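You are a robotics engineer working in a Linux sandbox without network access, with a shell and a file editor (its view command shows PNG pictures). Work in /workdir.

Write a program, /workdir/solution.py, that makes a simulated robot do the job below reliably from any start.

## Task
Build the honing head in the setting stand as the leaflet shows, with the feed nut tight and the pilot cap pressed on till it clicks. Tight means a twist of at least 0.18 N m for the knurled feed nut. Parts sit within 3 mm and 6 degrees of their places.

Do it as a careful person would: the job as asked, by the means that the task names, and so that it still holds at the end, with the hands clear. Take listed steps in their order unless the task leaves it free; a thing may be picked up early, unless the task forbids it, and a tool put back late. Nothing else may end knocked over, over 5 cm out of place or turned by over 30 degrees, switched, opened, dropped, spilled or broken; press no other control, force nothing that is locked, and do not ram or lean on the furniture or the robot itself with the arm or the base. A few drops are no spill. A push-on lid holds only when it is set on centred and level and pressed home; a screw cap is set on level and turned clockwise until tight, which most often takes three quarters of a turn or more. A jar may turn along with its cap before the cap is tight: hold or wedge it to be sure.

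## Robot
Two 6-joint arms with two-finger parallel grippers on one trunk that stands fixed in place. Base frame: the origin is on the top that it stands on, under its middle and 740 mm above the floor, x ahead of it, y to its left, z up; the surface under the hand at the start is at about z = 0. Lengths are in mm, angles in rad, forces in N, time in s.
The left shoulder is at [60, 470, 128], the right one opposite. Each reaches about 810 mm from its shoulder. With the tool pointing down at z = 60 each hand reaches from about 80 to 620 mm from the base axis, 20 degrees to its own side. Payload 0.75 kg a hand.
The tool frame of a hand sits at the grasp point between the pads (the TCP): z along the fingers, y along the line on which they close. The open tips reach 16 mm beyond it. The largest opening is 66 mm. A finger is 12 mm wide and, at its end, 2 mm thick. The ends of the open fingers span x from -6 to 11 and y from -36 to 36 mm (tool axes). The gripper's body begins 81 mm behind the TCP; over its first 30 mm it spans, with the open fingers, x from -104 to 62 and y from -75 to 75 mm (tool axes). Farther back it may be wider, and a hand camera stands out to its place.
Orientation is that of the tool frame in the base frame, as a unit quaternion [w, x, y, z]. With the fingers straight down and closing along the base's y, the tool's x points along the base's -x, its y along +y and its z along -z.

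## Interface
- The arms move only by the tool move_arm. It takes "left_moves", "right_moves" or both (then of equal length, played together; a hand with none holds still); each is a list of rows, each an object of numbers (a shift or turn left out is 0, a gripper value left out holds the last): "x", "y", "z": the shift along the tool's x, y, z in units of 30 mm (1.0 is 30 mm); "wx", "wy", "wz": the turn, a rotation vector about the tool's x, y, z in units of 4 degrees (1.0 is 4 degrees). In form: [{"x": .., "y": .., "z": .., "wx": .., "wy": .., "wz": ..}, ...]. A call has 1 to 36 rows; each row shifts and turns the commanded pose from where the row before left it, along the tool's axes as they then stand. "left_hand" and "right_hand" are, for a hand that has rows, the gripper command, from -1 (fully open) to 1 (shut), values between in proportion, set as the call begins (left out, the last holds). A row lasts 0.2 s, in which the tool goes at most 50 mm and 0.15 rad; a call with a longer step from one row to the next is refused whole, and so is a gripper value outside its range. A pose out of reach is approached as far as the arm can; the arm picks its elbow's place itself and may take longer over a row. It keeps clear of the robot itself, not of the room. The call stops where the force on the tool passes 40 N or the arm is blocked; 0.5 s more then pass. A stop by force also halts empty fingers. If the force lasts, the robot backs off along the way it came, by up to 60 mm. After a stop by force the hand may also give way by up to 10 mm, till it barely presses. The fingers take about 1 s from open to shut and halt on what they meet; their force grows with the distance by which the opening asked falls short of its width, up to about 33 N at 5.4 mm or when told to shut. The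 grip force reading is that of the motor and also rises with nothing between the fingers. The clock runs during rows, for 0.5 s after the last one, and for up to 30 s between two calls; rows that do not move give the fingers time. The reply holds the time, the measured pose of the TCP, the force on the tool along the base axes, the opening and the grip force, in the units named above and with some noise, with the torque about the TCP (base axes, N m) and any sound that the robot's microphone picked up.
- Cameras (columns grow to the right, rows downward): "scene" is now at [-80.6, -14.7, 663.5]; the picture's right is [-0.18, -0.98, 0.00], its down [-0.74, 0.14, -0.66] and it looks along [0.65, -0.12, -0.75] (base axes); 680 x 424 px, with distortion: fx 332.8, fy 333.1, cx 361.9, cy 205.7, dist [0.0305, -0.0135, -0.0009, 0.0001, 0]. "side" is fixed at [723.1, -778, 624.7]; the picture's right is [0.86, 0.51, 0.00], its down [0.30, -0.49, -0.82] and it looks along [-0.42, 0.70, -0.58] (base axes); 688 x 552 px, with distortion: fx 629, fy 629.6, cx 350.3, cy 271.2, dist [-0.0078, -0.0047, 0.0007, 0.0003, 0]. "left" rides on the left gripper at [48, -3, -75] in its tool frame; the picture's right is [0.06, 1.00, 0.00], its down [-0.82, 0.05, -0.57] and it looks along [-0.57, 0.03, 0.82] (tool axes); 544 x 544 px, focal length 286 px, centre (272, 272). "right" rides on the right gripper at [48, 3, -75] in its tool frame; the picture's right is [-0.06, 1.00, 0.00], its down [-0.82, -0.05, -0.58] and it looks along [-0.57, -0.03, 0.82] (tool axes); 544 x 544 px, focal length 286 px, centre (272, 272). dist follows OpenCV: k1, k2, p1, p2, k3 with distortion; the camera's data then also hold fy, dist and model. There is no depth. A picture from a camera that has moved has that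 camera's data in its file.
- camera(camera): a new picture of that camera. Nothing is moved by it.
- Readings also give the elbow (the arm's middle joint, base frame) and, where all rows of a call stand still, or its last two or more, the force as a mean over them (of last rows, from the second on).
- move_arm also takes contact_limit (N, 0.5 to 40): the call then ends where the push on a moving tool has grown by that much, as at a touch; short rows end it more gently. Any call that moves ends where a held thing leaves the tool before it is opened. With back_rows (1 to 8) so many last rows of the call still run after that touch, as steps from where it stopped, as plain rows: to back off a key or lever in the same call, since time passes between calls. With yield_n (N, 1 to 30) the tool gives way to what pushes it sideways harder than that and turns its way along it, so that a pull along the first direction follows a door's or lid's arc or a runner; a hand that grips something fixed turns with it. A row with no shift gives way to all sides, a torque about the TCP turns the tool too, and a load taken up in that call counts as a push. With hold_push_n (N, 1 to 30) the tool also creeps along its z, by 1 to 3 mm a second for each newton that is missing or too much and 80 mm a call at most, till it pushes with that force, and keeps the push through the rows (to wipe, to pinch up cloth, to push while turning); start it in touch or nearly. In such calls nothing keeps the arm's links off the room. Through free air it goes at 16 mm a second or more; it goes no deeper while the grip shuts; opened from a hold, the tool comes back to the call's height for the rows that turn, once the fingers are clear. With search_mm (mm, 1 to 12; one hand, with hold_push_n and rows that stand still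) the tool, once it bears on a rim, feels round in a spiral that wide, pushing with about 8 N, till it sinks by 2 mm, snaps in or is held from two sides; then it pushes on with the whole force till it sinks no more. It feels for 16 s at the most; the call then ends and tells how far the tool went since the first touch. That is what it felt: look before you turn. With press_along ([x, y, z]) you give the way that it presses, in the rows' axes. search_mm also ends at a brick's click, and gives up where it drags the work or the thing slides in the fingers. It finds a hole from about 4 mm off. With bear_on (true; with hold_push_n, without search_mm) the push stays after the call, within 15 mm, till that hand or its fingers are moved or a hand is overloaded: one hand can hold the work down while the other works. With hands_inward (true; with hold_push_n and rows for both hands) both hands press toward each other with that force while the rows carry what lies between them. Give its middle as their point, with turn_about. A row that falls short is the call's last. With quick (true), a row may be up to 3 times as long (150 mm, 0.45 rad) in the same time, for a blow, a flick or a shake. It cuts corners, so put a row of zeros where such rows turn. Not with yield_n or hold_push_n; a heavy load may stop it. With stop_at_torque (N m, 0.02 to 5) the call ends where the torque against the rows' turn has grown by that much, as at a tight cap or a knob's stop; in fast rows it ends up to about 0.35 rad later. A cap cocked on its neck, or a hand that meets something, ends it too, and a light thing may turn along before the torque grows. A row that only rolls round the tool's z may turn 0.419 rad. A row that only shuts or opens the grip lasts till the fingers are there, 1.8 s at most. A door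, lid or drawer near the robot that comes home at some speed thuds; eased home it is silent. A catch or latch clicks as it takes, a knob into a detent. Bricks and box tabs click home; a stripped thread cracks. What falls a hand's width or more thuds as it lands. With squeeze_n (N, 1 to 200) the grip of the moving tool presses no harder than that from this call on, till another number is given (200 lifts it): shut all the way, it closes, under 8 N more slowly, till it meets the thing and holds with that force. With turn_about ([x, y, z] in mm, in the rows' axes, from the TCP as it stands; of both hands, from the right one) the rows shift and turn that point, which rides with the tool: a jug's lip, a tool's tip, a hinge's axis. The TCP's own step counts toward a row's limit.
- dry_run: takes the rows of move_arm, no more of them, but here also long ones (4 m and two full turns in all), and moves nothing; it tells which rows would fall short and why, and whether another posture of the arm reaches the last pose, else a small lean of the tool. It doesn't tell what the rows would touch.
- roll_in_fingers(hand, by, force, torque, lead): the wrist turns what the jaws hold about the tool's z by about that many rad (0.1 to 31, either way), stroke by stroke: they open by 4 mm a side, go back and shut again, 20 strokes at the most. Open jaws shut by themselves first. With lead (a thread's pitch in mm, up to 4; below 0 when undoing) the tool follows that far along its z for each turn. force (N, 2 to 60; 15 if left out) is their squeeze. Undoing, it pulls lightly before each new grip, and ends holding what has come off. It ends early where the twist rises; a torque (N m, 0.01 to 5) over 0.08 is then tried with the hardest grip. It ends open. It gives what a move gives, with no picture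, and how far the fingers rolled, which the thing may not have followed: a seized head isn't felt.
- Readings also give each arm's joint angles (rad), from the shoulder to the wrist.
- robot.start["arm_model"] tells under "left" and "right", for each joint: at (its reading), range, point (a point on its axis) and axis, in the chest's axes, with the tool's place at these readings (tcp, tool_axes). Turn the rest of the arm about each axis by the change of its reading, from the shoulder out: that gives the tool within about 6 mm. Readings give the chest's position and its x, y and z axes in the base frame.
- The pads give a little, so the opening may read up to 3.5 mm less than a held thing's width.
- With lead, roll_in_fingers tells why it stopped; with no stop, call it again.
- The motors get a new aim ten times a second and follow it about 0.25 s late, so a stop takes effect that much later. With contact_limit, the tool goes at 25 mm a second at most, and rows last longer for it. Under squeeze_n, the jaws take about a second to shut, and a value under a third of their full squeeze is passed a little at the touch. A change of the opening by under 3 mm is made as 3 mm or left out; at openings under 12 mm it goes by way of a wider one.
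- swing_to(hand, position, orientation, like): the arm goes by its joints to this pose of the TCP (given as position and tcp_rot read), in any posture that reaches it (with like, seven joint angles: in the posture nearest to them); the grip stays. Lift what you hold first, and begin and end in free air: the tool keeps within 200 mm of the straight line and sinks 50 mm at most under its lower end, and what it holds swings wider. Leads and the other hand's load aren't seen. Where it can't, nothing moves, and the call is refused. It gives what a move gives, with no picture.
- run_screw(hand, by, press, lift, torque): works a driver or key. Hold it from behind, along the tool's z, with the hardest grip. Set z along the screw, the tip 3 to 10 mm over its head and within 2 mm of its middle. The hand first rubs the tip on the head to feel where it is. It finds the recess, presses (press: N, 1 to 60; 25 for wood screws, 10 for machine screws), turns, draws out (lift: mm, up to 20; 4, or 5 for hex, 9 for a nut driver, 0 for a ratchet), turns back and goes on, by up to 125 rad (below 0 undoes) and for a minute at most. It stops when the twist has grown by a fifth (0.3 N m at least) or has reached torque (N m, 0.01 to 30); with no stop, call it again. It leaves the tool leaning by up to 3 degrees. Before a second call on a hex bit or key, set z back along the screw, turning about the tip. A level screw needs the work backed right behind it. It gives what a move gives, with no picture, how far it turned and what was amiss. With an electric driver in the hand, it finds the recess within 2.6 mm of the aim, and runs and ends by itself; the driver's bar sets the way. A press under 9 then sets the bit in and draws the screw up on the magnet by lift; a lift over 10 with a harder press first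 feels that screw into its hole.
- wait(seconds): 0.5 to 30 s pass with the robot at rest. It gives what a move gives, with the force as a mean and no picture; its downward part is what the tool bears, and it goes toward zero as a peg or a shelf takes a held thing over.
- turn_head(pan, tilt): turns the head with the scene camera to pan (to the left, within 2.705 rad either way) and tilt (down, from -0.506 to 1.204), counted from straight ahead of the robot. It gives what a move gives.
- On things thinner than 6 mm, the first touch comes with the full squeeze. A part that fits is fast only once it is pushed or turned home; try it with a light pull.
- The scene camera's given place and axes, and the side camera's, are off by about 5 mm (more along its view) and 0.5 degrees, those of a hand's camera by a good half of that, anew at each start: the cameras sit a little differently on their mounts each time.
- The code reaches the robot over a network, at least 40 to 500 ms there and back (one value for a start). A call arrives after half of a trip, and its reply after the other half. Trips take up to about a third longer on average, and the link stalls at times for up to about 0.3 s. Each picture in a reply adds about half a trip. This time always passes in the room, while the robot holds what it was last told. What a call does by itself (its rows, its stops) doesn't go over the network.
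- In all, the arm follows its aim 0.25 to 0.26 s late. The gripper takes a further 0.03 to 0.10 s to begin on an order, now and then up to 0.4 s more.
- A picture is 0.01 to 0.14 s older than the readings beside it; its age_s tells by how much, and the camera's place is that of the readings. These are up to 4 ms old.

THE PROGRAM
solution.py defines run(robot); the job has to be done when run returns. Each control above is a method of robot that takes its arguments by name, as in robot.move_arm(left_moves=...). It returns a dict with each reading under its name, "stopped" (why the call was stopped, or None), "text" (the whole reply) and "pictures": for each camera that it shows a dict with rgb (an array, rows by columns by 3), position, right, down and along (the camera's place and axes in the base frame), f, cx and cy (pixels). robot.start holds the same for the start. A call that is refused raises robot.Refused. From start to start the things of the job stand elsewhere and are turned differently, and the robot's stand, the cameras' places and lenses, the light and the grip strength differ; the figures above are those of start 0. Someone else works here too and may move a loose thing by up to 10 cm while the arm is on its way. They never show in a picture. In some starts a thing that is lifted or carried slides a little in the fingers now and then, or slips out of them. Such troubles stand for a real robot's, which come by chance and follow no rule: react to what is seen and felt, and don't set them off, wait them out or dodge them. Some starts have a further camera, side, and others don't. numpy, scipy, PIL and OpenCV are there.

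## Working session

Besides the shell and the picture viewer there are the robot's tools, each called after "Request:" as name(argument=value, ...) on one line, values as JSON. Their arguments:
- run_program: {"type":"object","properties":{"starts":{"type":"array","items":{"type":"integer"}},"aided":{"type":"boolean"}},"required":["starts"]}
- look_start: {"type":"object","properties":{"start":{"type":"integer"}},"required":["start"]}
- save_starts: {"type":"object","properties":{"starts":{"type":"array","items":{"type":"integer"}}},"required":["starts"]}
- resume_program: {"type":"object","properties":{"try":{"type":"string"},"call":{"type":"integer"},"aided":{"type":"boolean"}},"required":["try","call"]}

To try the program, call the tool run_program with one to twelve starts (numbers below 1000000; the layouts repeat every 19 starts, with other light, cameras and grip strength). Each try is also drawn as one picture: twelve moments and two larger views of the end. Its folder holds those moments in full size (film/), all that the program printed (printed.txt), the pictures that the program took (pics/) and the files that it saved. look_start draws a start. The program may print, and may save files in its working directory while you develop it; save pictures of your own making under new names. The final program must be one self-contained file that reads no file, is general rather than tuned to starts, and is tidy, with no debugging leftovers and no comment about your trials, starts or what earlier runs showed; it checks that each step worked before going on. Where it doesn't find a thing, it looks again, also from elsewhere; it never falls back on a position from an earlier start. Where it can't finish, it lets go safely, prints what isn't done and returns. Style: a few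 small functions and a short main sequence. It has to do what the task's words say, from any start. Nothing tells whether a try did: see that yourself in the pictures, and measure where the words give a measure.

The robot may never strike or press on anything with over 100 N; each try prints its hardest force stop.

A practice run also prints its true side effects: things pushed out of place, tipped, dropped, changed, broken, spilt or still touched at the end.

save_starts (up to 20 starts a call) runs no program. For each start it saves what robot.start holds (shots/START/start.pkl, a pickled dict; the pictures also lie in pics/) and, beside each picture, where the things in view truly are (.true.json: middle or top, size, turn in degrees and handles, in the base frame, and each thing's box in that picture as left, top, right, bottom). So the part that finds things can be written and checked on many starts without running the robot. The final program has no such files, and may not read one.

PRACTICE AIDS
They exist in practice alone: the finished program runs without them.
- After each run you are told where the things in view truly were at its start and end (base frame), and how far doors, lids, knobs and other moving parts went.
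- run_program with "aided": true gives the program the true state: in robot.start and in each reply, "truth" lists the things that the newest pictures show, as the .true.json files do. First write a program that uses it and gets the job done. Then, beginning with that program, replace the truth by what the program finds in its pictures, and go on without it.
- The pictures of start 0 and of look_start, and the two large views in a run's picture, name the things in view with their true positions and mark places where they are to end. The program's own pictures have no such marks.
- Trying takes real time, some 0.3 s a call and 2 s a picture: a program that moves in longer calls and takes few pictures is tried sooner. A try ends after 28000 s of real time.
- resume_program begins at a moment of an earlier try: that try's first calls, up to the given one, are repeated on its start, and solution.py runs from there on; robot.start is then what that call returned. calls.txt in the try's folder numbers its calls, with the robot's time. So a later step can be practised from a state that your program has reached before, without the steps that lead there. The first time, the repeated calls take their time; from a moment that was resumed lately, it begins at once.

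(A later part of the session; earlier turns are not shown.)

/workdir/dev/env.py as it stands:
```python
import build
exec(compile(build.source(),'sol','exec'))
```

View /workdir/pics/m1.png

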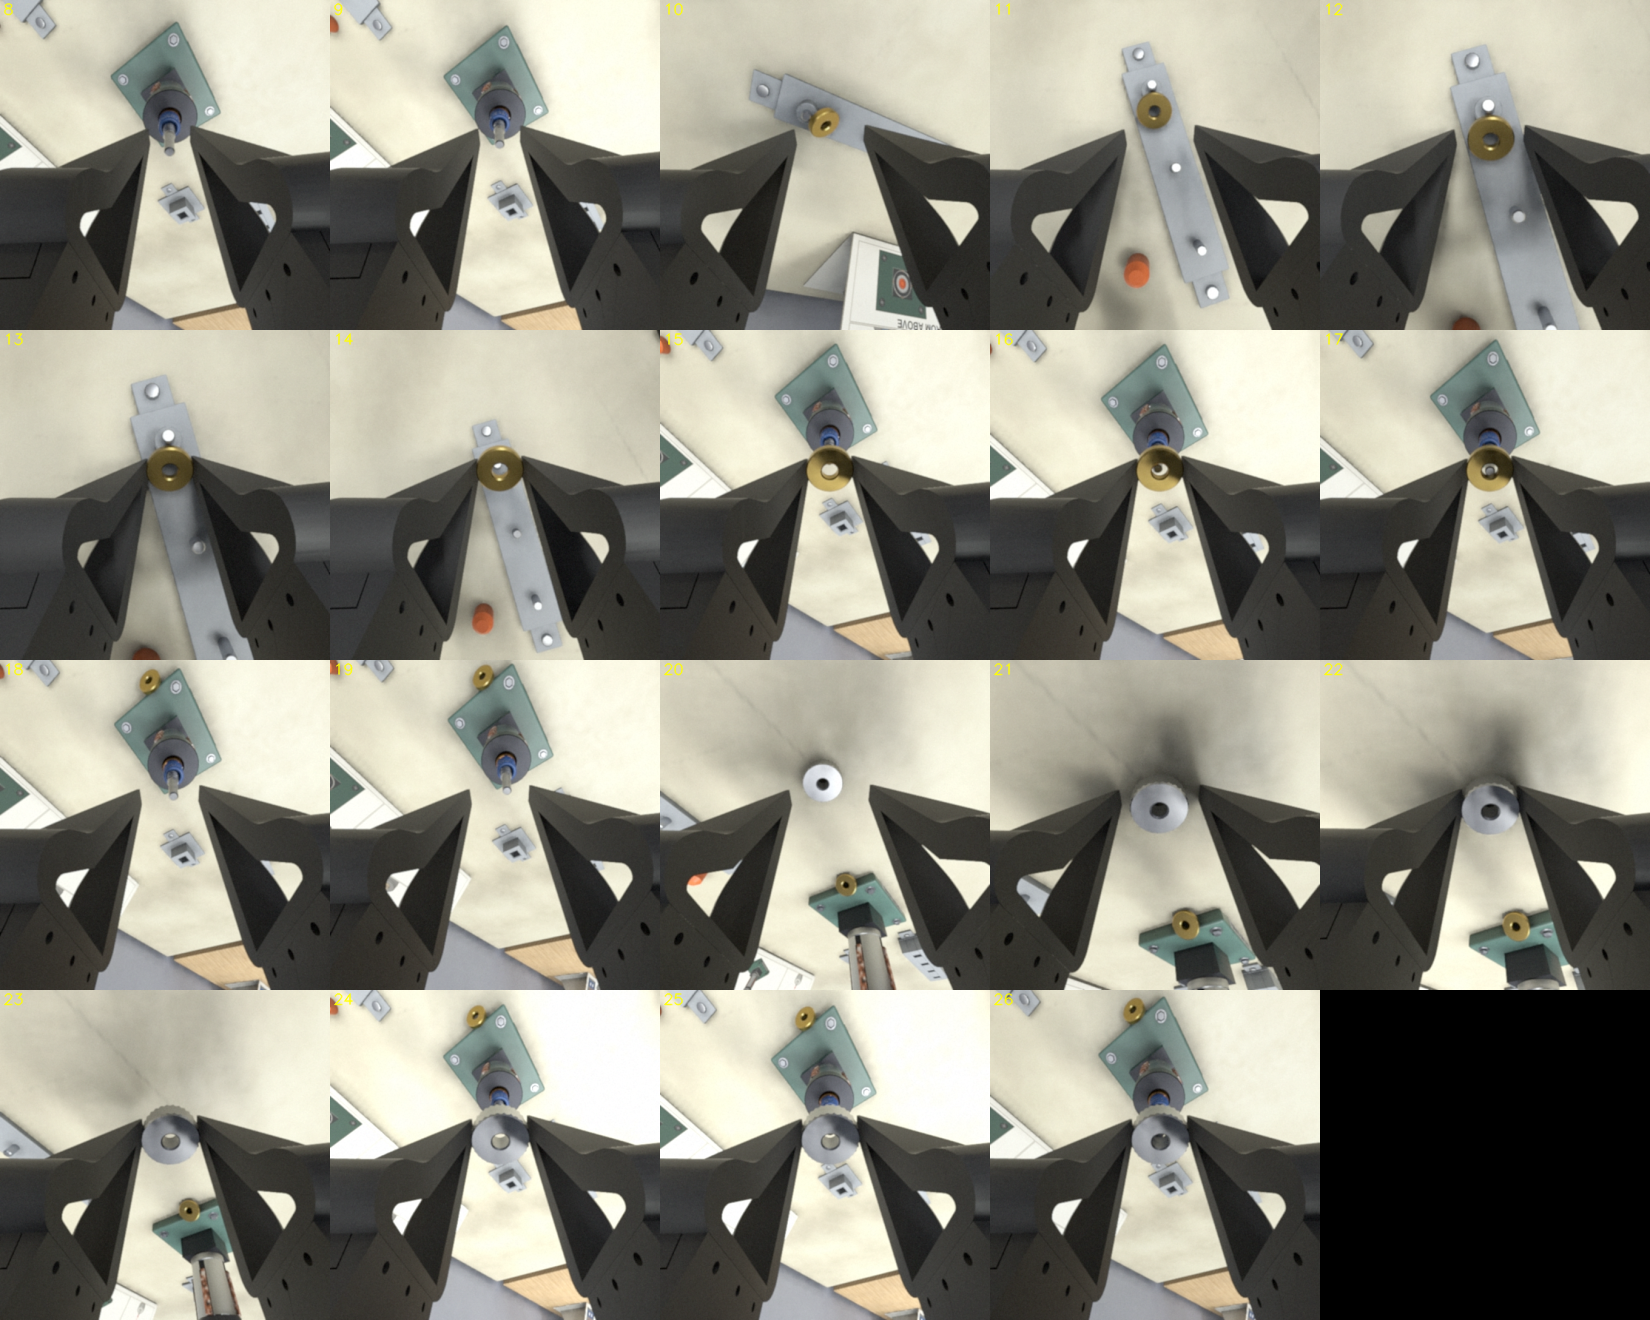

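```bash
cd /workdir/dev; python3 logs.py 14_16 400 3:spring 4:spring- 6:spring 14:washer 16:washer- 16:washer 20:nut 22:nut- 25:nut 25:nut-; cp ../pics/m1.png ../pics/m2.png; python3 logs.py 13_16 400 4:cone 4:cone- 13:cup 13:cup- 7@220,140,340,380 16@200,140,360,440
```

```text
(no output)
```

View /workdir/pics/m2.png

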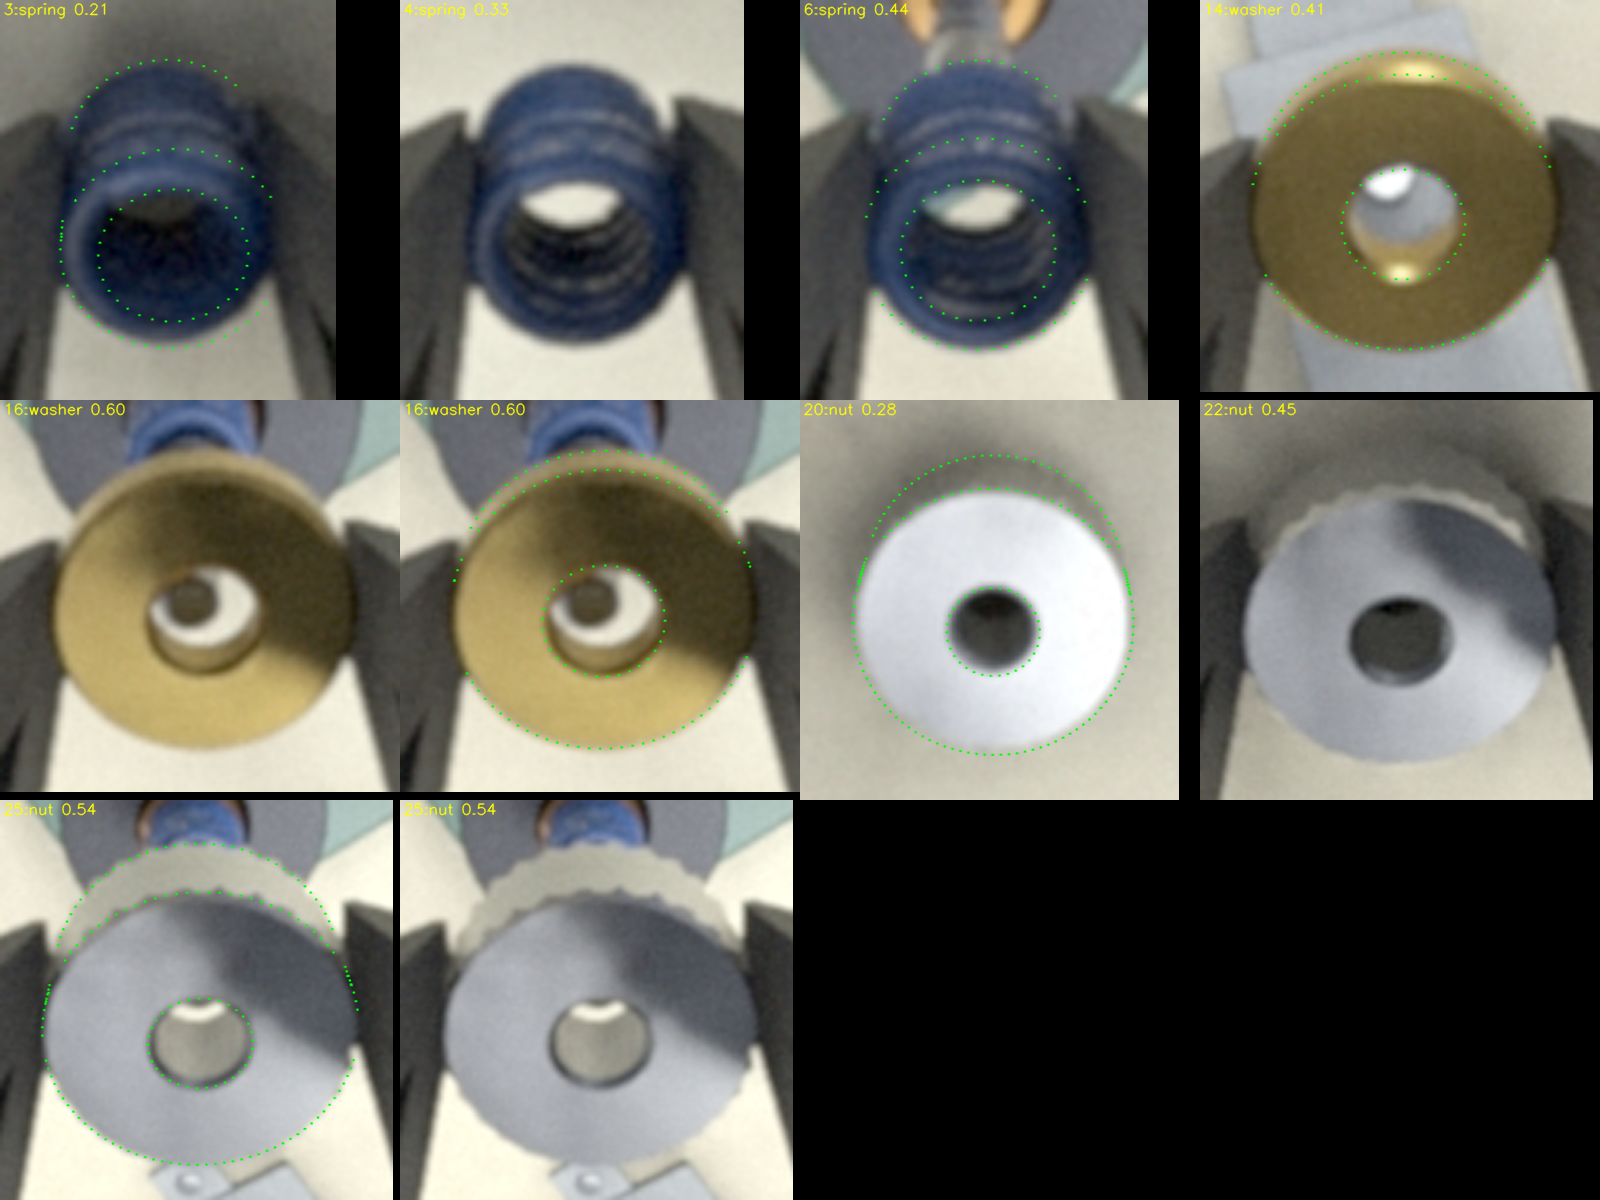

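View /workdir/pics/m1.png

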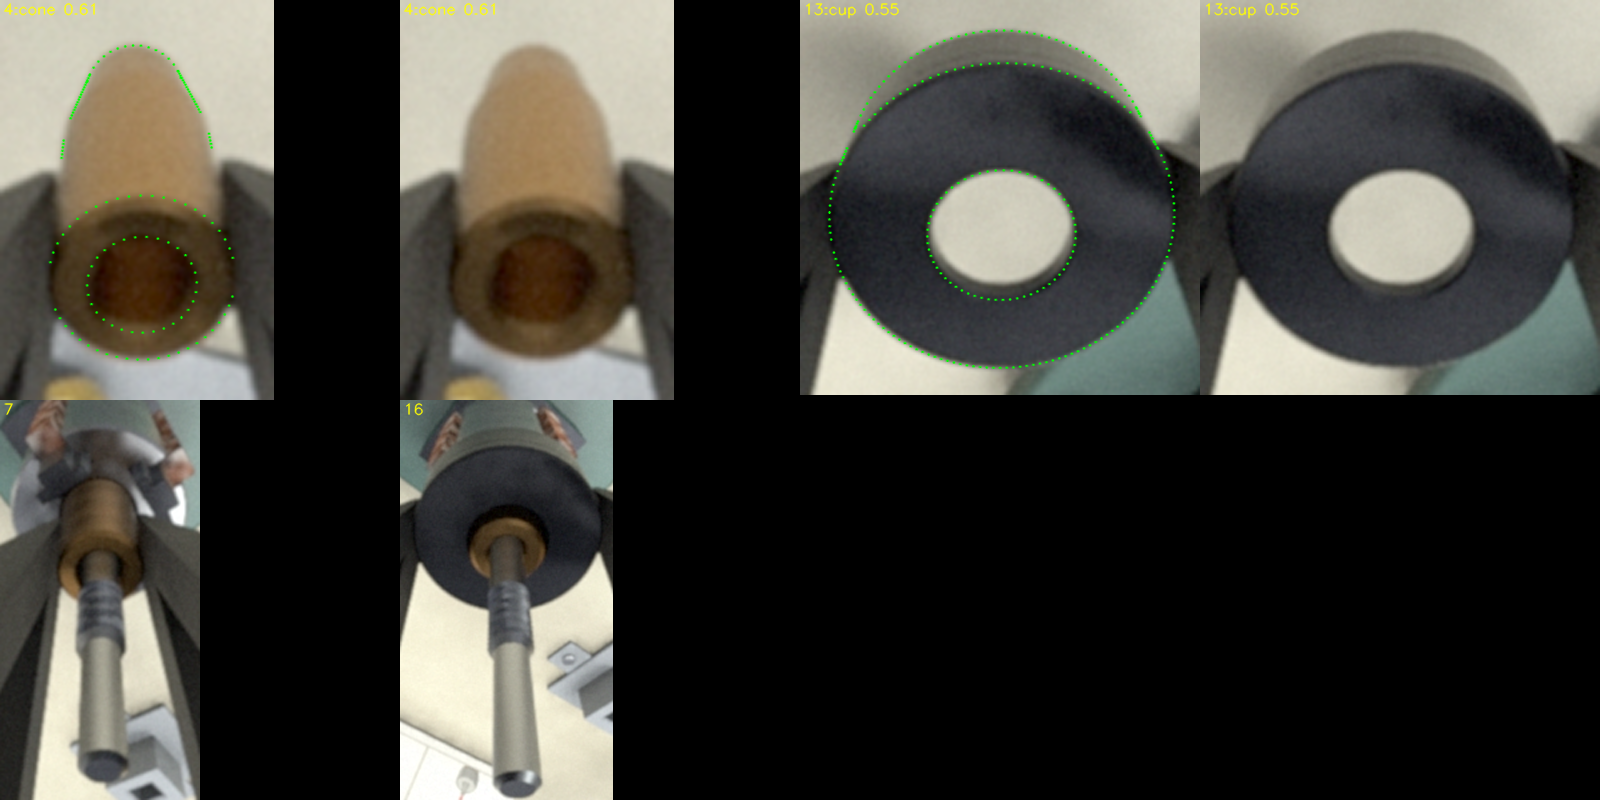

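```bash
cd /workdir; ls dev dev/src; wc -l dev/src/*.py
```

```text
dev:
build.py
crop.py
dbg.py
e1.py
e2.py
e3.py
e4.py
e5.py
e6.py
env.py
g1.py
g2.py
g3.py
g4.py
g5.py
g6.py
geo.py
k1.py
k2.py
k3.py
k4.py
kin.py
kin_7_0.pkl
kin_7_12.pkl
lib0.py
lib1.py
logs.py
pnp.py
q1.py
q2.py
q3.py
q4.py
q5.py
q6.py
q7.py
q8.py
q9.py
sheet.py
src
t1.py
t2.py
t3.py
t4.py
truthcell.py
vis.py
x1.py
x2.py
x3.py
x3a.py

dev/src:
a_math.py
b_shapes.py
c_vision.py
d_arm.py
e_calib.py
f_cell.py
g_plan.py
   86 dev/src/a_math.py
  260 dev/src/b_shapes.py
  153 dev/src/c_vision.py
  184 dev/src/d_arm.py
   67 dev/src/e_calib.py
  101 dev/src/f_cell.py
  113 dev/src/g_plan.py
  964 total
```

```bash
cd /workdir/dev; cat src/a_math.py src/b_shapes.py src/c_vision.py
```

```text
"""Builds the honing head in the setting stand.

The hand cameras are calibrated on the fingers and the arms' joint offsets on the fixtures. Every part is then
found by fitting its edges in a picture, picked up, measured again in the fingers, set in place and checked.
Lengths are in mm and angles in rad; poses are 4 x 4 matrices in the base frame unless their name says otherwise.
"""
import functools
import itertools

import cv2
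import numpy as np
from scipy.spatial import ConvexHull, cKDTree
from scipy.spatial.transform import Rotation

cv2.setNumThreads(1)
DEG = np.pi / 180
RANDOM = np.random.default_rng(0)


class Failed(Exception):
    """A step did not work."""


# ---------------------------------------------------------------- poses

def frame(position=(0, 0, 0), turn=(0, 0, 0)):
    """The pose with this position and this rotation vector."""
    pose = np.eye(4)
    pose[:3, :3] = cv2.Rodrigues(np.array(turn, float))[0]
    pose[:3, 3] = position
    return pose


def shift(x=0, y=0, z=0):
    return frame((x, y, z))


def spin(angle):
    return frame(turn=(0, 0, angle))


def pitch(angle):
    return frame(turn=(0, angle, 0))


def twist(vector):
    return frame(vector[:3], vector[3:])


def untwist(pose):
    return np.concatenate([pose[:3, 3], cv2.Rodrigues(pose[:3, :3])[0].ravel()])


def inv(pose):
    result = np.eye(4)
    result[:3, :3] = pose[:3, :3].T
    result[:3, 3] = -pose[:3, 3] @ pose[:3, :3]
    return result


def apply(pose, points):
    return np.asarray(points, float) @ pose[:3, :3].T + pose[:3, 3]


def norm(vectors):
    return np.linalg.norm(vectors, axis=-1)


def spread(x, y, z, rx, ry, rz):
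    """The covariance of a pose from its standard deviations in mm and degrees."""
    return np.diag(np.square([x, y, z, rx * DEG, ry * DEG, rz * DEG]))


def carry_over(cov, pose):
    """A pose covariance given in some frame, seen from the frame that has this pose in it."""
    back = inv(pose)
    turn = back[:3, :3]
    adjoint = np.block([[turn, np.cross(back[:3, 3], turn.T).T], [np.zeros((3, 3)), turn]])
    return adjoint @ cov @ adjoint.T


def slopes_of(function, at):
    """How the pose function(at) moves, in its own frame, with each of its arguments."""
    back = inv(function(at))
    return np.array([untwist(back @ function(at + 1e-3 * step)) / 1e-3 for step in np.eye(len(at))]).T


# ---------------------------------------------------------------- shapes

class Shape:
    """What a camera sees of a thing (edges and round flanks) and the room it takes (convex solids)."""

    def __init__(self, spacing):
        self.spacing = spacing
        self.points, self.tangents = np.zeros((0, 3)), np.zeros((0, 3))
        self.flanks, self.hulls, self.planes = [], [], []

    def steps(self, length, least=1):
        count = max(least, round(length / self.spacing))
        return (np.arange(count) + 0.5) / count

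    def add(self, points, tangents):
        self.points, self.tangents = np.vstack([self.points, points]), np.vstack([self.tangents, tangents])
        return self

    def line(self, a, b):
        a, b = np.array(a, float), np.array(b, float)
        length = norm(b - a)
        along = 0.5 + self.steps(length - 1)[:, None] * (length - 1)
        return self.add(a + along * (b - a) / length, np.tile((b - a) / length, (len(along), 1)))

    def chain(self, corners, z):
        for a, b in zip(corners, corners[1:]):
            self.line((*a, z), (*b, z))
        return self

    def rectangle(self, x0, x1, y0, y1, z):
        return self.chain([(x0, y0), (x1, y0), (x1, y1), (x0, y1), (x0, y0)], z)

    def ring(self, radius, z, at=(0, 0), start=0, end=2 * np.pi):
        angles = start + self.steps(radius * (end - start), 6) * (end - start)
        cos, sin = np.cos(angles), np.sin(angles)
        return self.add(np.c_[cos, sin, 0 * cos] * radius + (*at, z), np.c_[-sin, cos, 0 * cos])

    def flank(self, a, b, radius_a, radius_b):
        a, b = np.array(a, float), np.array(b, float)
        length = norm(b - a)
        self.flanks.append((a, (b - a) / length, radius_a, (radius_b - radius_a) / length, self.steps(length) * length))
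        return self

    def solid(self, corners):
        self.hulls.append(np.array(corners, float))
        self.planes.append(np.unique(ConvexHull(corners).equations.round(5), axis=0))
        return self

    def box(self, x0, x1, y0, y1, z0, z1, edges="top foot sides"):
        for name, z in (("top", z1), ("foot", z0)):
            if name in edges:
                self.rectangle(x0, x1, y0, y1, z)
        if "sides" in edges:
            for x, y in itertools.product((x0, x1), (y0, y1)):
                self.line((x, y, z0), (x, y, z1))
        return self.solid(list(itertools.product((x0, x1), (y0, y1), (z0, z1))))

    def rod(self, r0, r1, z0, z1, edges="top foot sides", at=(0, 0)):
        for name, radius, z in (("top", r1, z1), ("foot", r0, z0)):
            if name in edges:
                self.ring(radius, z, at)
        if "sides" in edges:
            self.flank((*at, z0), (*at, z1), r0, r1)
        return self.solid([(at[0] + radius * np.cos(angle), at[1] + radius * np.sin(angle), z)
                           for radius, z in ((r0, z0), (r1, z1)) for angle in np.arange(20) * np.pi / 10])

    def corners(self):
        return np.vstack(self.hulls)

    def balls(self):
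        """Middles and radii of balls that hold the solids."""
        middles = np.array([(hull.min(0) + hull.max(0)) / 2 for hull in self.hulls])
        return middles, np.array([norm(hull - middle).max() for hull, middle in zip(self.hulls, middles)])

    def outline(self, eye):
        """The edges and the flanks' outlines as seen from the eye, with their directions."""
        points, tangents = [self.points], [self.tangents]
        for foot, axis, radius, taper, along in self.flanks:
            height = (eye - foot) @ axis
            out = eye - foot - height * axis
            distance = max(norm(out), 1e-6)
            cos = np.clip((radius + taper * height) / distance, -1, 1)
            for side in (1, -1):
                normal = (cos * out + side * np.sqrt(1 - cos ** 2) * np.cross(axis, out)) / distance
                points.append(foot + normal * radius + along[:, None] * (axis + taper * normal))
                tangents.append(np.tile((axis + taper * normal) * (abs(cos) < 0.97), (len(along), 1)))
        return np.vstack(points), np.vstack(tangents)

    def hides(self, points, eye, grown):
        """Which points the solids, grown by so much, hide from the eye."""
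        hidden = np.zeros(len(points), bool)
        rays = eye - points
        for planes, middle, radius in zip(self.planes, *self.balls):
            near = np.flatnonzero(norm(np.cross(middle - points, rays)) < (radius + 2) * norm(rays))
            if len(near):
                rate = rays[near] @ planes[:, :3].T + 1e-9
                cut = -(points[near] @ planes[:, :3].T + planes[:, 3] - grown) / rate
                enters, leaves = np.where(rate < 0, cut, 0).max(1), np.where(rate > 0, cut, 1).min(1)
                hidden[near] |= np.maximum(enters, 0) < np.minimum(leaves, 1)
        return hidden

    def gap(self, points, radii, within=30):
        """The least distance of these balls from the solids, counted up to `within`."""
        least = within
        for planes, middle, radius in zip(self.planes, *self.balls):
            near = norm(points - middle) < radius + radii + least
            if near.any():
                least = min(least, ((points[near] @ planes[:, :3].T + planes[:, 3]).max(1) - radii[near]).min())
        return least


def stand_shape():
    shape = Shape(2).box(-24, 24, -24, 24, 16, 42).rectangle(-9.8, 9.8, -9.8, 9.8, 42)
    corners = [(-47, -57), (47, -57), (47, 57), (-47, 57)]
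    for a, b in zip(corners, corners[1:] + corners[:1]):
        shape.flank((*a, 13), (*b, 13), 3, 3).flank((*a, 5), (*b, 5), 3, 3)
    rounding = np.array([way for way in itertools.product((-1, 0, 1), repeat=3) if any(way)])
    shape.solid(np.vstack([3 * rounding / norm(rounding)[:, None] + (*a, z) for a in corners for z in (5, 13)]))
    for bolt in itertools.product((-37, 37), (-47, 47)):
        shape.ring(6, 17.2, bolt).rod(4.5, 4.5, 16, 21.2, "", bolt)
    return shape


def bolted(shape, ear, start, end):
    """Adds the two ears by which a fixture is bolted down."""
    for side in (1, -1):
        shape.box(-ear, ear, side * start, side * end, 0, 3.5, "top")
    return shape


def rack_shape():
    shape = bolted(Shape(2.5).box(-20, 20, -100, 100, 0, 26), 11.8, 100, 122.6)
    for y in POCKETS:
        shape.rectangle(-7, 7, y - 7, y + 7, 26)
    return shape.ring(4.2, 6.7, (0, 112)).ring(4.2, 6.7, (0, -112))


def holder_shape():
    shape = Shape(2.5).box(-35, 35, -35, 35, 0, 6).box(-18, 18, -18, 18, 6, 32)
    return bolted(shape, 11.8, 35, 58)


def strip_shape():
    shape = bolted(Shape(2.5).box(-18, 18, -85, 85, 0, 6), 11.8, 85, 108)
    shape.rod(8, 8, 6, 18, "foot sides", (0, -60)).rod(3, 3, 18, 24, "", (0, -60))
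    return shape.rod(3.5, 3.5, 6, 18, "top sides").rod(3.5, 3.5, 6, 18, "top sides", (0, 60))


def leaflet_shape():
    shape = Shape(8).chain([(-96, -210), (-96, 210)], 2).chain([(90, -210), (90, 210)], 265)
    shape.line((-96, 210, 2), (90, 210, 265)).line((-96, -210, 2), (90, -210, 265))
    return shape.solid([(x, y, z) for y in (-210, 210) for x, z in ((-96, 0), (-96, 3), (90, 265), (97, 0))])


def robot_shape():
    """The camera post and the feet of both arms."""
    shape = Shape(10).rod(50, 50, 0, 70, "").box(-110, 25, -25, 25, 70, 700, "")
    for y in (470, -470):
        shape.rod(104, 104, 0, 12, "", (60, y)).rod(72, 72, 12, 170, "", (60, y))
    return shape


def body_shape():
    shape = Shape(1.5).box(-8, 8, -8, 8, 0, 26, "foot sides").rod(21, 21, 26, 86, "foot sides").ring(9.65, 86)
    slot = np.array([(20.6, -3.83), (15.25, -3.83), (15.25, -6.3), (11.6, -6.3)])
    for quarter in np.arange(4) * np.pi / 2:
        corners = np.vstack([slot, slot[::-1] * (1, -1)]) @ spin(quarter)[:2, :2].T
        shape.chain(corners, 86).chain(corners[[0, -1]], 32.5)
        shape.ring(20.2, 86, start=quarter + 0.19, end=quarter + np.pi / 2 - 0.19)
        for corner in corners[[0, -1]]:
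            shape.line((*corner, 32.5), (*corner, 86))
    return shape.rod(3.8, 3.8, 86, 121.5, "sides").rod(3.9, 3.9, 121.5, 136.5).rod(3, 3, 136.5, 156, "top sides")


def stone_shape():
    """A stone with its abrasive towards +x."""
    shape = Shape(1).box(-5.8, -2.85, -5.9, 5.9, 0, 62, "sides").box(-5.8, 0.14, -3.4, 3.4, 0, 62, "")
    shape.box(-2.85, 5.65, -3.5, 3.5, 0, 50.7, "")
    for z, front in ((0, 5.65), (62, 0.14)):
        half = [(front, 3.4), (-2.85, 3.4), (-2.85, 5.9), (-5.8, 5.9)]
        shape.chain(half + [(x, -y) for x, y in half[::-1]] + half[:1], z)
    for y in (3.5, -3.5):
        shape.line((5.65, y, 0), (5.65, y, 50.7))
    return shape.chain([(0.14, 3.5), (5.65, 3.5), (5.65, -3.5), (0.14, -3.5)], 50.7)


def ring_shape(radius, height, bore):
    """A plain ring with chamfered rims."""
    shape = Shape(1).rod(radius, radius, 0.6, height - 0.6).rod(radius - 0.7, radius - 0.7, 0, height, "")
    return shape.ring(bore, height).ring(bore, 0)


def cone_shape():
    shape = Shape(1).rod(6.3, 8.3, 0, 18, "foot sides").rod(8.4, 8.4, 18, 49.2, "top sides").rod(7.6, 7.6, 49, 50, "")
    return shape.ring(4.9, 50).ring(4.9, 0)


def cap_shape():
    return Shape(1).rod(9, 9, 0, 13.7).rod(9, 5, 13.7, 18, "top sides")


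def finger_corners(opening, side):
    """The corners of one finger in the tool frame: four each at its tip, its knee and its root."""
    sections = ((-0.95, 9.04, 0, 1.3, 16), (-15.36, 16.91, 3.97, 19.5, -24), (-27, 27, 4, 22, -62))
    return np.array([(x, side * (opening / 2 + y), z) for x0, x1, y0, y1, z in sections
                     for x, y in ((x0, y0), (x1, y0), (x1, y1), (x0, y1))])


def fingers_shape(opening):
    shape = Shape(1)
    for side in (1, -1):
        corners = finger_corners(opening, side)
        for a, b in ((0, 1), (0, 4), (2, 6), (1, 2)):
            shape.line(corners[a], corners[b])
        shape.solid(corners[:8]).solid(corners[4:])
    return shape


def grid(xs, ys, zs):
    return np.array(list(itertools.product(xs, ys, zs)), float)


@functools.lru_cache(maxsize=32)
def hand_balls(opening):
    """Middles and radii of balls that cover the hand, in the tool frame."""
    fingers = []
    for side in (1, -1):
        tip, knee, root = finger_corners(opening, side).reshape(3, 4, 3)
        for a, b, count in ((tip, knee, 11), (knee, root, 6)):
            for share in np.linspace(0, 1, count):
                section = a + share * (b - a)
                fingers += [section + part * (np.roll(section, 1, 0) - section) for part in (0, 1 / 3, 2 / 3)]
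    groups = ((np.vstack(fingers), 0),
              (grid((-22, 0, 22), np.linspace(-66, 66, 11), (-90, -104)), 13),
              (grid((38, 52), (-8, 8), (-80, -95)), 16),
              (grid(np.linspace(-90, -45, 4), (-14, 14), np.linspace(-97, -160, 5)), 20),
              (grid((0,), (0,), (-130, -155, -180, -205)), 48))
    return np.vstack([points for points, _ in groups]), np.concatenate([[radius] * len(points) for points, radius in groups])


POCKETS = (-75, -25, 25, 75)
SHAPES = {"stand": stand_shape(), "rack": rack_shape(), "holder": holder_shape(), "strip": strip_shape(),
          "leaflet": leaflet_shape(), "robot": robot_shape(), "body": body_shape(), "stone": stone_shape(),
          "cone": cone_shape(), "cup": ring_shape(22.5, 16, 9.7), "spring": ring_shape(8, 18, 5.3),
          "washer": ring_shape(13, 6, 5.2), "nut": ring_shape(16, 14, 5.3), "cap": cap_shape()}


class Thing:
    """A shape at a pose."""

    def __init__(self, kind, pose, shape=None):
        self.kind, self.pose, self.shape = kind, pose, shape or SHAPES[kind]

    def at(self, pose):
        return Thing(self.kind, pose, self.shape)


# ---------------------------------------------------------------- fitting shapes to pictures

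class Fit:
    """A pose found in a picture, its information matrix and how well the edges agreed (0 to 1)."""

    def __init__(self, pose, info, score, count):
        self.pose, self.info, self.score, self.count = pose, info, score, count


class View:
    """A picture without distortion and the pose of its camera."""

    def __init__(self, picture):
        u, _, vt = np.linalg.svd(np.c_[picture["right"], picture["down"], picture["along"]])
        self.pose = frame(picture["position"])
        self.pose[:3, :3] = u @ vt
        self.doubt = spread(4, 4, 6, 0.5, 0.5, 0.5)
        self.focal, self.centre = picture["f"], np.array([picture["cx"], picture["cy"]]) - 0.5
        self.image = np.asarray(picture["rgb"], np.float32)
        if picture.get("dist") is not None:
            lens, ideal = (np.array([[self.focal, 0, self.centre[0]], [0, fy, self.centre[1]], [0, 0, 1]])
                           for fy in (picture.get("fy", self.focal), self.focal))
            self.image = cv2.undistort(self.image, lens, np.asarray(picture["dist"], float), None, ideal)
        self.size = np.array(self.image.shape[1::-1])
        smooth = cv2.GaussianBlur(self.image, (0, 0), 0.6)
        self.dx, self.dy = cv2.Scharr(smooth, -1, 1, 0) / 32, cv2.Scharr(smooth, -1, 0, 1) / 32
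        self.blockers = []

    def project(self, points, pose=np.eye(4)):
        seen = apply(inv(self.pose) @ pose, points)
        return seen[..., :2] / np.maximum(seen[..., 2:], 1e-3) * self.focal + self.centre

    def slopes(self, points, pose, normals):
        """How far the points' pixels move along the normals with each step of the pose."""
        local = inv(self.pose) @ pose
        seen = apply(local, points)
        inward = -(normals * seen[:, :2]).sum(1) / seen[:, 2]
        moves = (np.c_[normals, inward] * self.focal / seen[:, 2:]) @ local[:3, :3]
        return np.hstack([moves, np.cross(points, moves)])

    def visible(self, thing, others):
        """The thing's edge points that can be seen and stand apart from each other, with their normals in the picture."""
        points, tangents = thing.shape.outline(apply(inv(thing.pose), self.pose[:3, 3]))
        pixels, depth = self.project(points, thing.pose), apply(inv(self.pose) @ thing.pose, points)[:, 2]
        runs = self.project(points + 0.1 * tangents, thing.pose) - pixels
        normals = runs[:, ::-1] * (1, -1) / np.maximum(norm(runs), 1e-9)[:, None]
        keep = np.flatnonzero((depth > 20) & (norm(runs) * depth > 0.025 * self.focal)
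                              & (pixels > 4).all(1) & (pixels < self.size - 5).all(1))
        for other in [thing, *others, *self.blockers]:
            back = inv(other.pose)
            keep = keep[~other.shape.hides(apply(back @ thing.pose, points[keep]), apply(back, self.pose[:3, 3]),
                                           -0.12 if other is thing else 0.7)]
        a, b = keep[cKDTree(pixels[keep]).query_pairs(3.0, output_type="ndarray").T]
        apart = np.abs(((pixels[a] - pixels[b]) * normals[a]).sum(1))
        crowded = (apart > 0.6) & (apart < 1.8) & (np.abs((normals[a] * normals[b]).sum(1)) > 0.9)
        keep = np.setdiff1d(keep, np.r_[a[crowded], b[crowded]])
        return points[keep], normals[keep]

    def match(self, pixels, normals, width):
        """For each pixel, how far along its normal the best edge within about `width` lies, and its weight."""
        reach = np.ceil(2.5 * width + 1)
        offsets, rise = np.arange(-reach, reach + 0.1, 0.5), 0
        for side in (-1, 0, 1):
            at = (pixels + side * normals[:, ::-1] * (1, -1))[:, None] + normals[:, None] * offsets[:, None]
            for image, part in ((self.dx, normals[:, :1, None]), (self.dy, normals[:, 1:, None])):
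                rise = rise + cv2.remap(image, at.astype(np.float32), None, cv2.INTER_CUBIC) * part
        rise = np.sqrt((rise ** 2).mean(-1)) / 3
        middle = rise[:, 1:-1]
        peaks = (middle >= rise[:, :-2]) & (middle > rise[:, 2:]) & (middle > 1.5)
        merit = np.where(peaks, np.minimum(middle, 25) * np.exp(-0.5 * (offsets[1:-1] / width) ** 2), 0)
        rows, best = np.arange(len(pixels)), merit.argmax(1)
        a, b, c = (rise[rows, best + k] for k in range(3))
        misses = offsets[best + 1] + 0.25 * (a - c) / np.minimum(a - 2 * b + c, -1e-6)
        return misses, np.where(merit[rows, best] > 0, b / (b + 5), 0)

    def edge_maps(self):
        """How clearly each pixel lies on an edge, for eight directions of its normal."""
        xx, xy, yy = ((a * b).sum(-1) for a, b in ((self.dx, self.dx), (self.dx, self.dy), (self.dy, self.dy)))
        across = [np.sqrt(np.abs(xx * float(np.cos(a) ** 2) + xy * float(np.sin(2 * a)) + yy * float(np.sin(a) ** 2)))
                  for a in np.arange(8) * np.pi / 8]
        clear = (np.maximum(across[k] - across[k - 4], 0) for k in range(8))
        return [cv2.copyMakeBorder(cv2.GaussianBlur(edge / (edge + 8), (0, 0), 1.2), *[MARGIN] * 4, cv2.BORDER_CONSTANT)
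                for edge in clear]

    def votes(self, pixels, normals, reach):
        """How well these edge points fit for each shift of up to `reach` pixels."""
        bins = np.round(np.arctan2(normals[:, 1], normals[:, 0]) * 8 / np.pi).astype(int) % 8
        corners = np.clip(np.round(pixels).astype(int), 0, self.size - 1) + MARGIN - reach
        span = 2 * reach + 1
        return sum(self.edge_maps[k][y:y + span, x:x + span] for k, (x, y) in zip(bins, corners)) / len(bins)


MARGIN = 100


def refine(view, thing, expected, cov, others=(), widths=(3, 2, 1.5, 1, 1)):
    """Moves the thing onto the picture's edges, starting at its pose and drawn towards the expected one."""
    pose, prior = thing.pose, np.linalg.inv(cov)
    for step, width in enumerate(widths):
        if step % 2 == 0:
            points, normals = view.visible(thing.at(pose), others)
            if len(points) < 12:
                return Fit(pose, 0 * prior, 0, 0)
        misses, strengths = view.match(view.project(points, pose), normals, width)
        slopes = view.slopes(points, pose, normals)
        weighted = slopes.T * strengths / (1 + (misses / (0.6 * width)) ** 2) / (3 * width ** 2)
        info = weighted @ slopes
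        pose = pose @ twist(np.linalg.solve(info + prior, weighted @ misses + prior @ untwist(inv(pose) @ expected)))
    return Fit(pose, info, (strengths * np.exp(-0.5 * (misses / 0.7) ** 2)).mean(), len(points))


def surprise(pose, expected, cov):
    miss = untwist(inv(expected) @ pose)
    return miss @ np.linalg.solve(cov, miss)


def seeds(view, thing, expected, cov, others, samples):
    """Poses drawn round the thing's pose, each slid to where the picture's edges suit it best, with their merit."""
    points, normals = view.visible(thing, others)
    if len(points) < 12:
        return []
    points, normals = (array[::max(1, len(array) // 110)] for array in (points, normals))
    middle = points.mean(0)
    slopes = view.slopes(np.array([middle, middle]), thing.pose, np.eye(2))
    blur = slopes @ cov @ slopes.T + 4 * np.eye(2)
    slide = cov @ slopes.T @ np.linalg.inv(blur)
    reach = int(min(3.5 * np.sqrt(blur.diagonal().max()), MARGIN))
    shifts = np.dstack(np.meshgrid(*[np.arange(-reach, reach + 1)] * 2))
    from_expected = shifts + view.project(middle, thing.pose) - view.project(middle, expected)
    cost = 0.003 * (from_expected @ np.linalg.inv(blur) * from_expected).sum(-1)
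    found = []
    for index, draw in enumerate(RANDOM.multivariate_normal(np.zeros(6), cov, samples)):
        draw = (draw - slide @ slopes @ draw) * (index > 0)
        merit = view.votes(view.project(points, thing.pose @ twist(draw)), normals, reach) - cost
        best = np.unravel_index(merit.argmax(), merit.shape)
        found.append((merit[best], thing.pose @ twist(draw + slide @ shifts[best]), expected))
    return found


def locate(view, thing, cov, others=(), guesses=None, samples=10):
    """The best fit of a thing that is near its pose, or near one of the guesses, within this covariance."""
    found = [seed for guess in guesses or [thing.pose] for seed in seeds(view, thing.at(guess), guess, cov, others, samples)]
    best = Fit(thing.pose, np.zeros((6, 6)), 0, 0)
    for _, pose, expected in sorted(found, key=lambda seed: -seed[0])[:3]:
        closer = seeds(view, thing.at(pose), pose, cov / 6, others, samples) or [(0, pose)]
        fit = refine(view, thing.at(max(closer, key=lambda seed: seed[0])[1]), expected, cov, others, (4, 3, 2, 1.5, 1, 1, 1))
        fit.score -= 0.002 * surprise(fit.pose, expected, cov)
        best = max(best, fit, key=lambda each: each.score)
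    record(view, thing, cov, others, guesses, best)  #DBG
    return best
```

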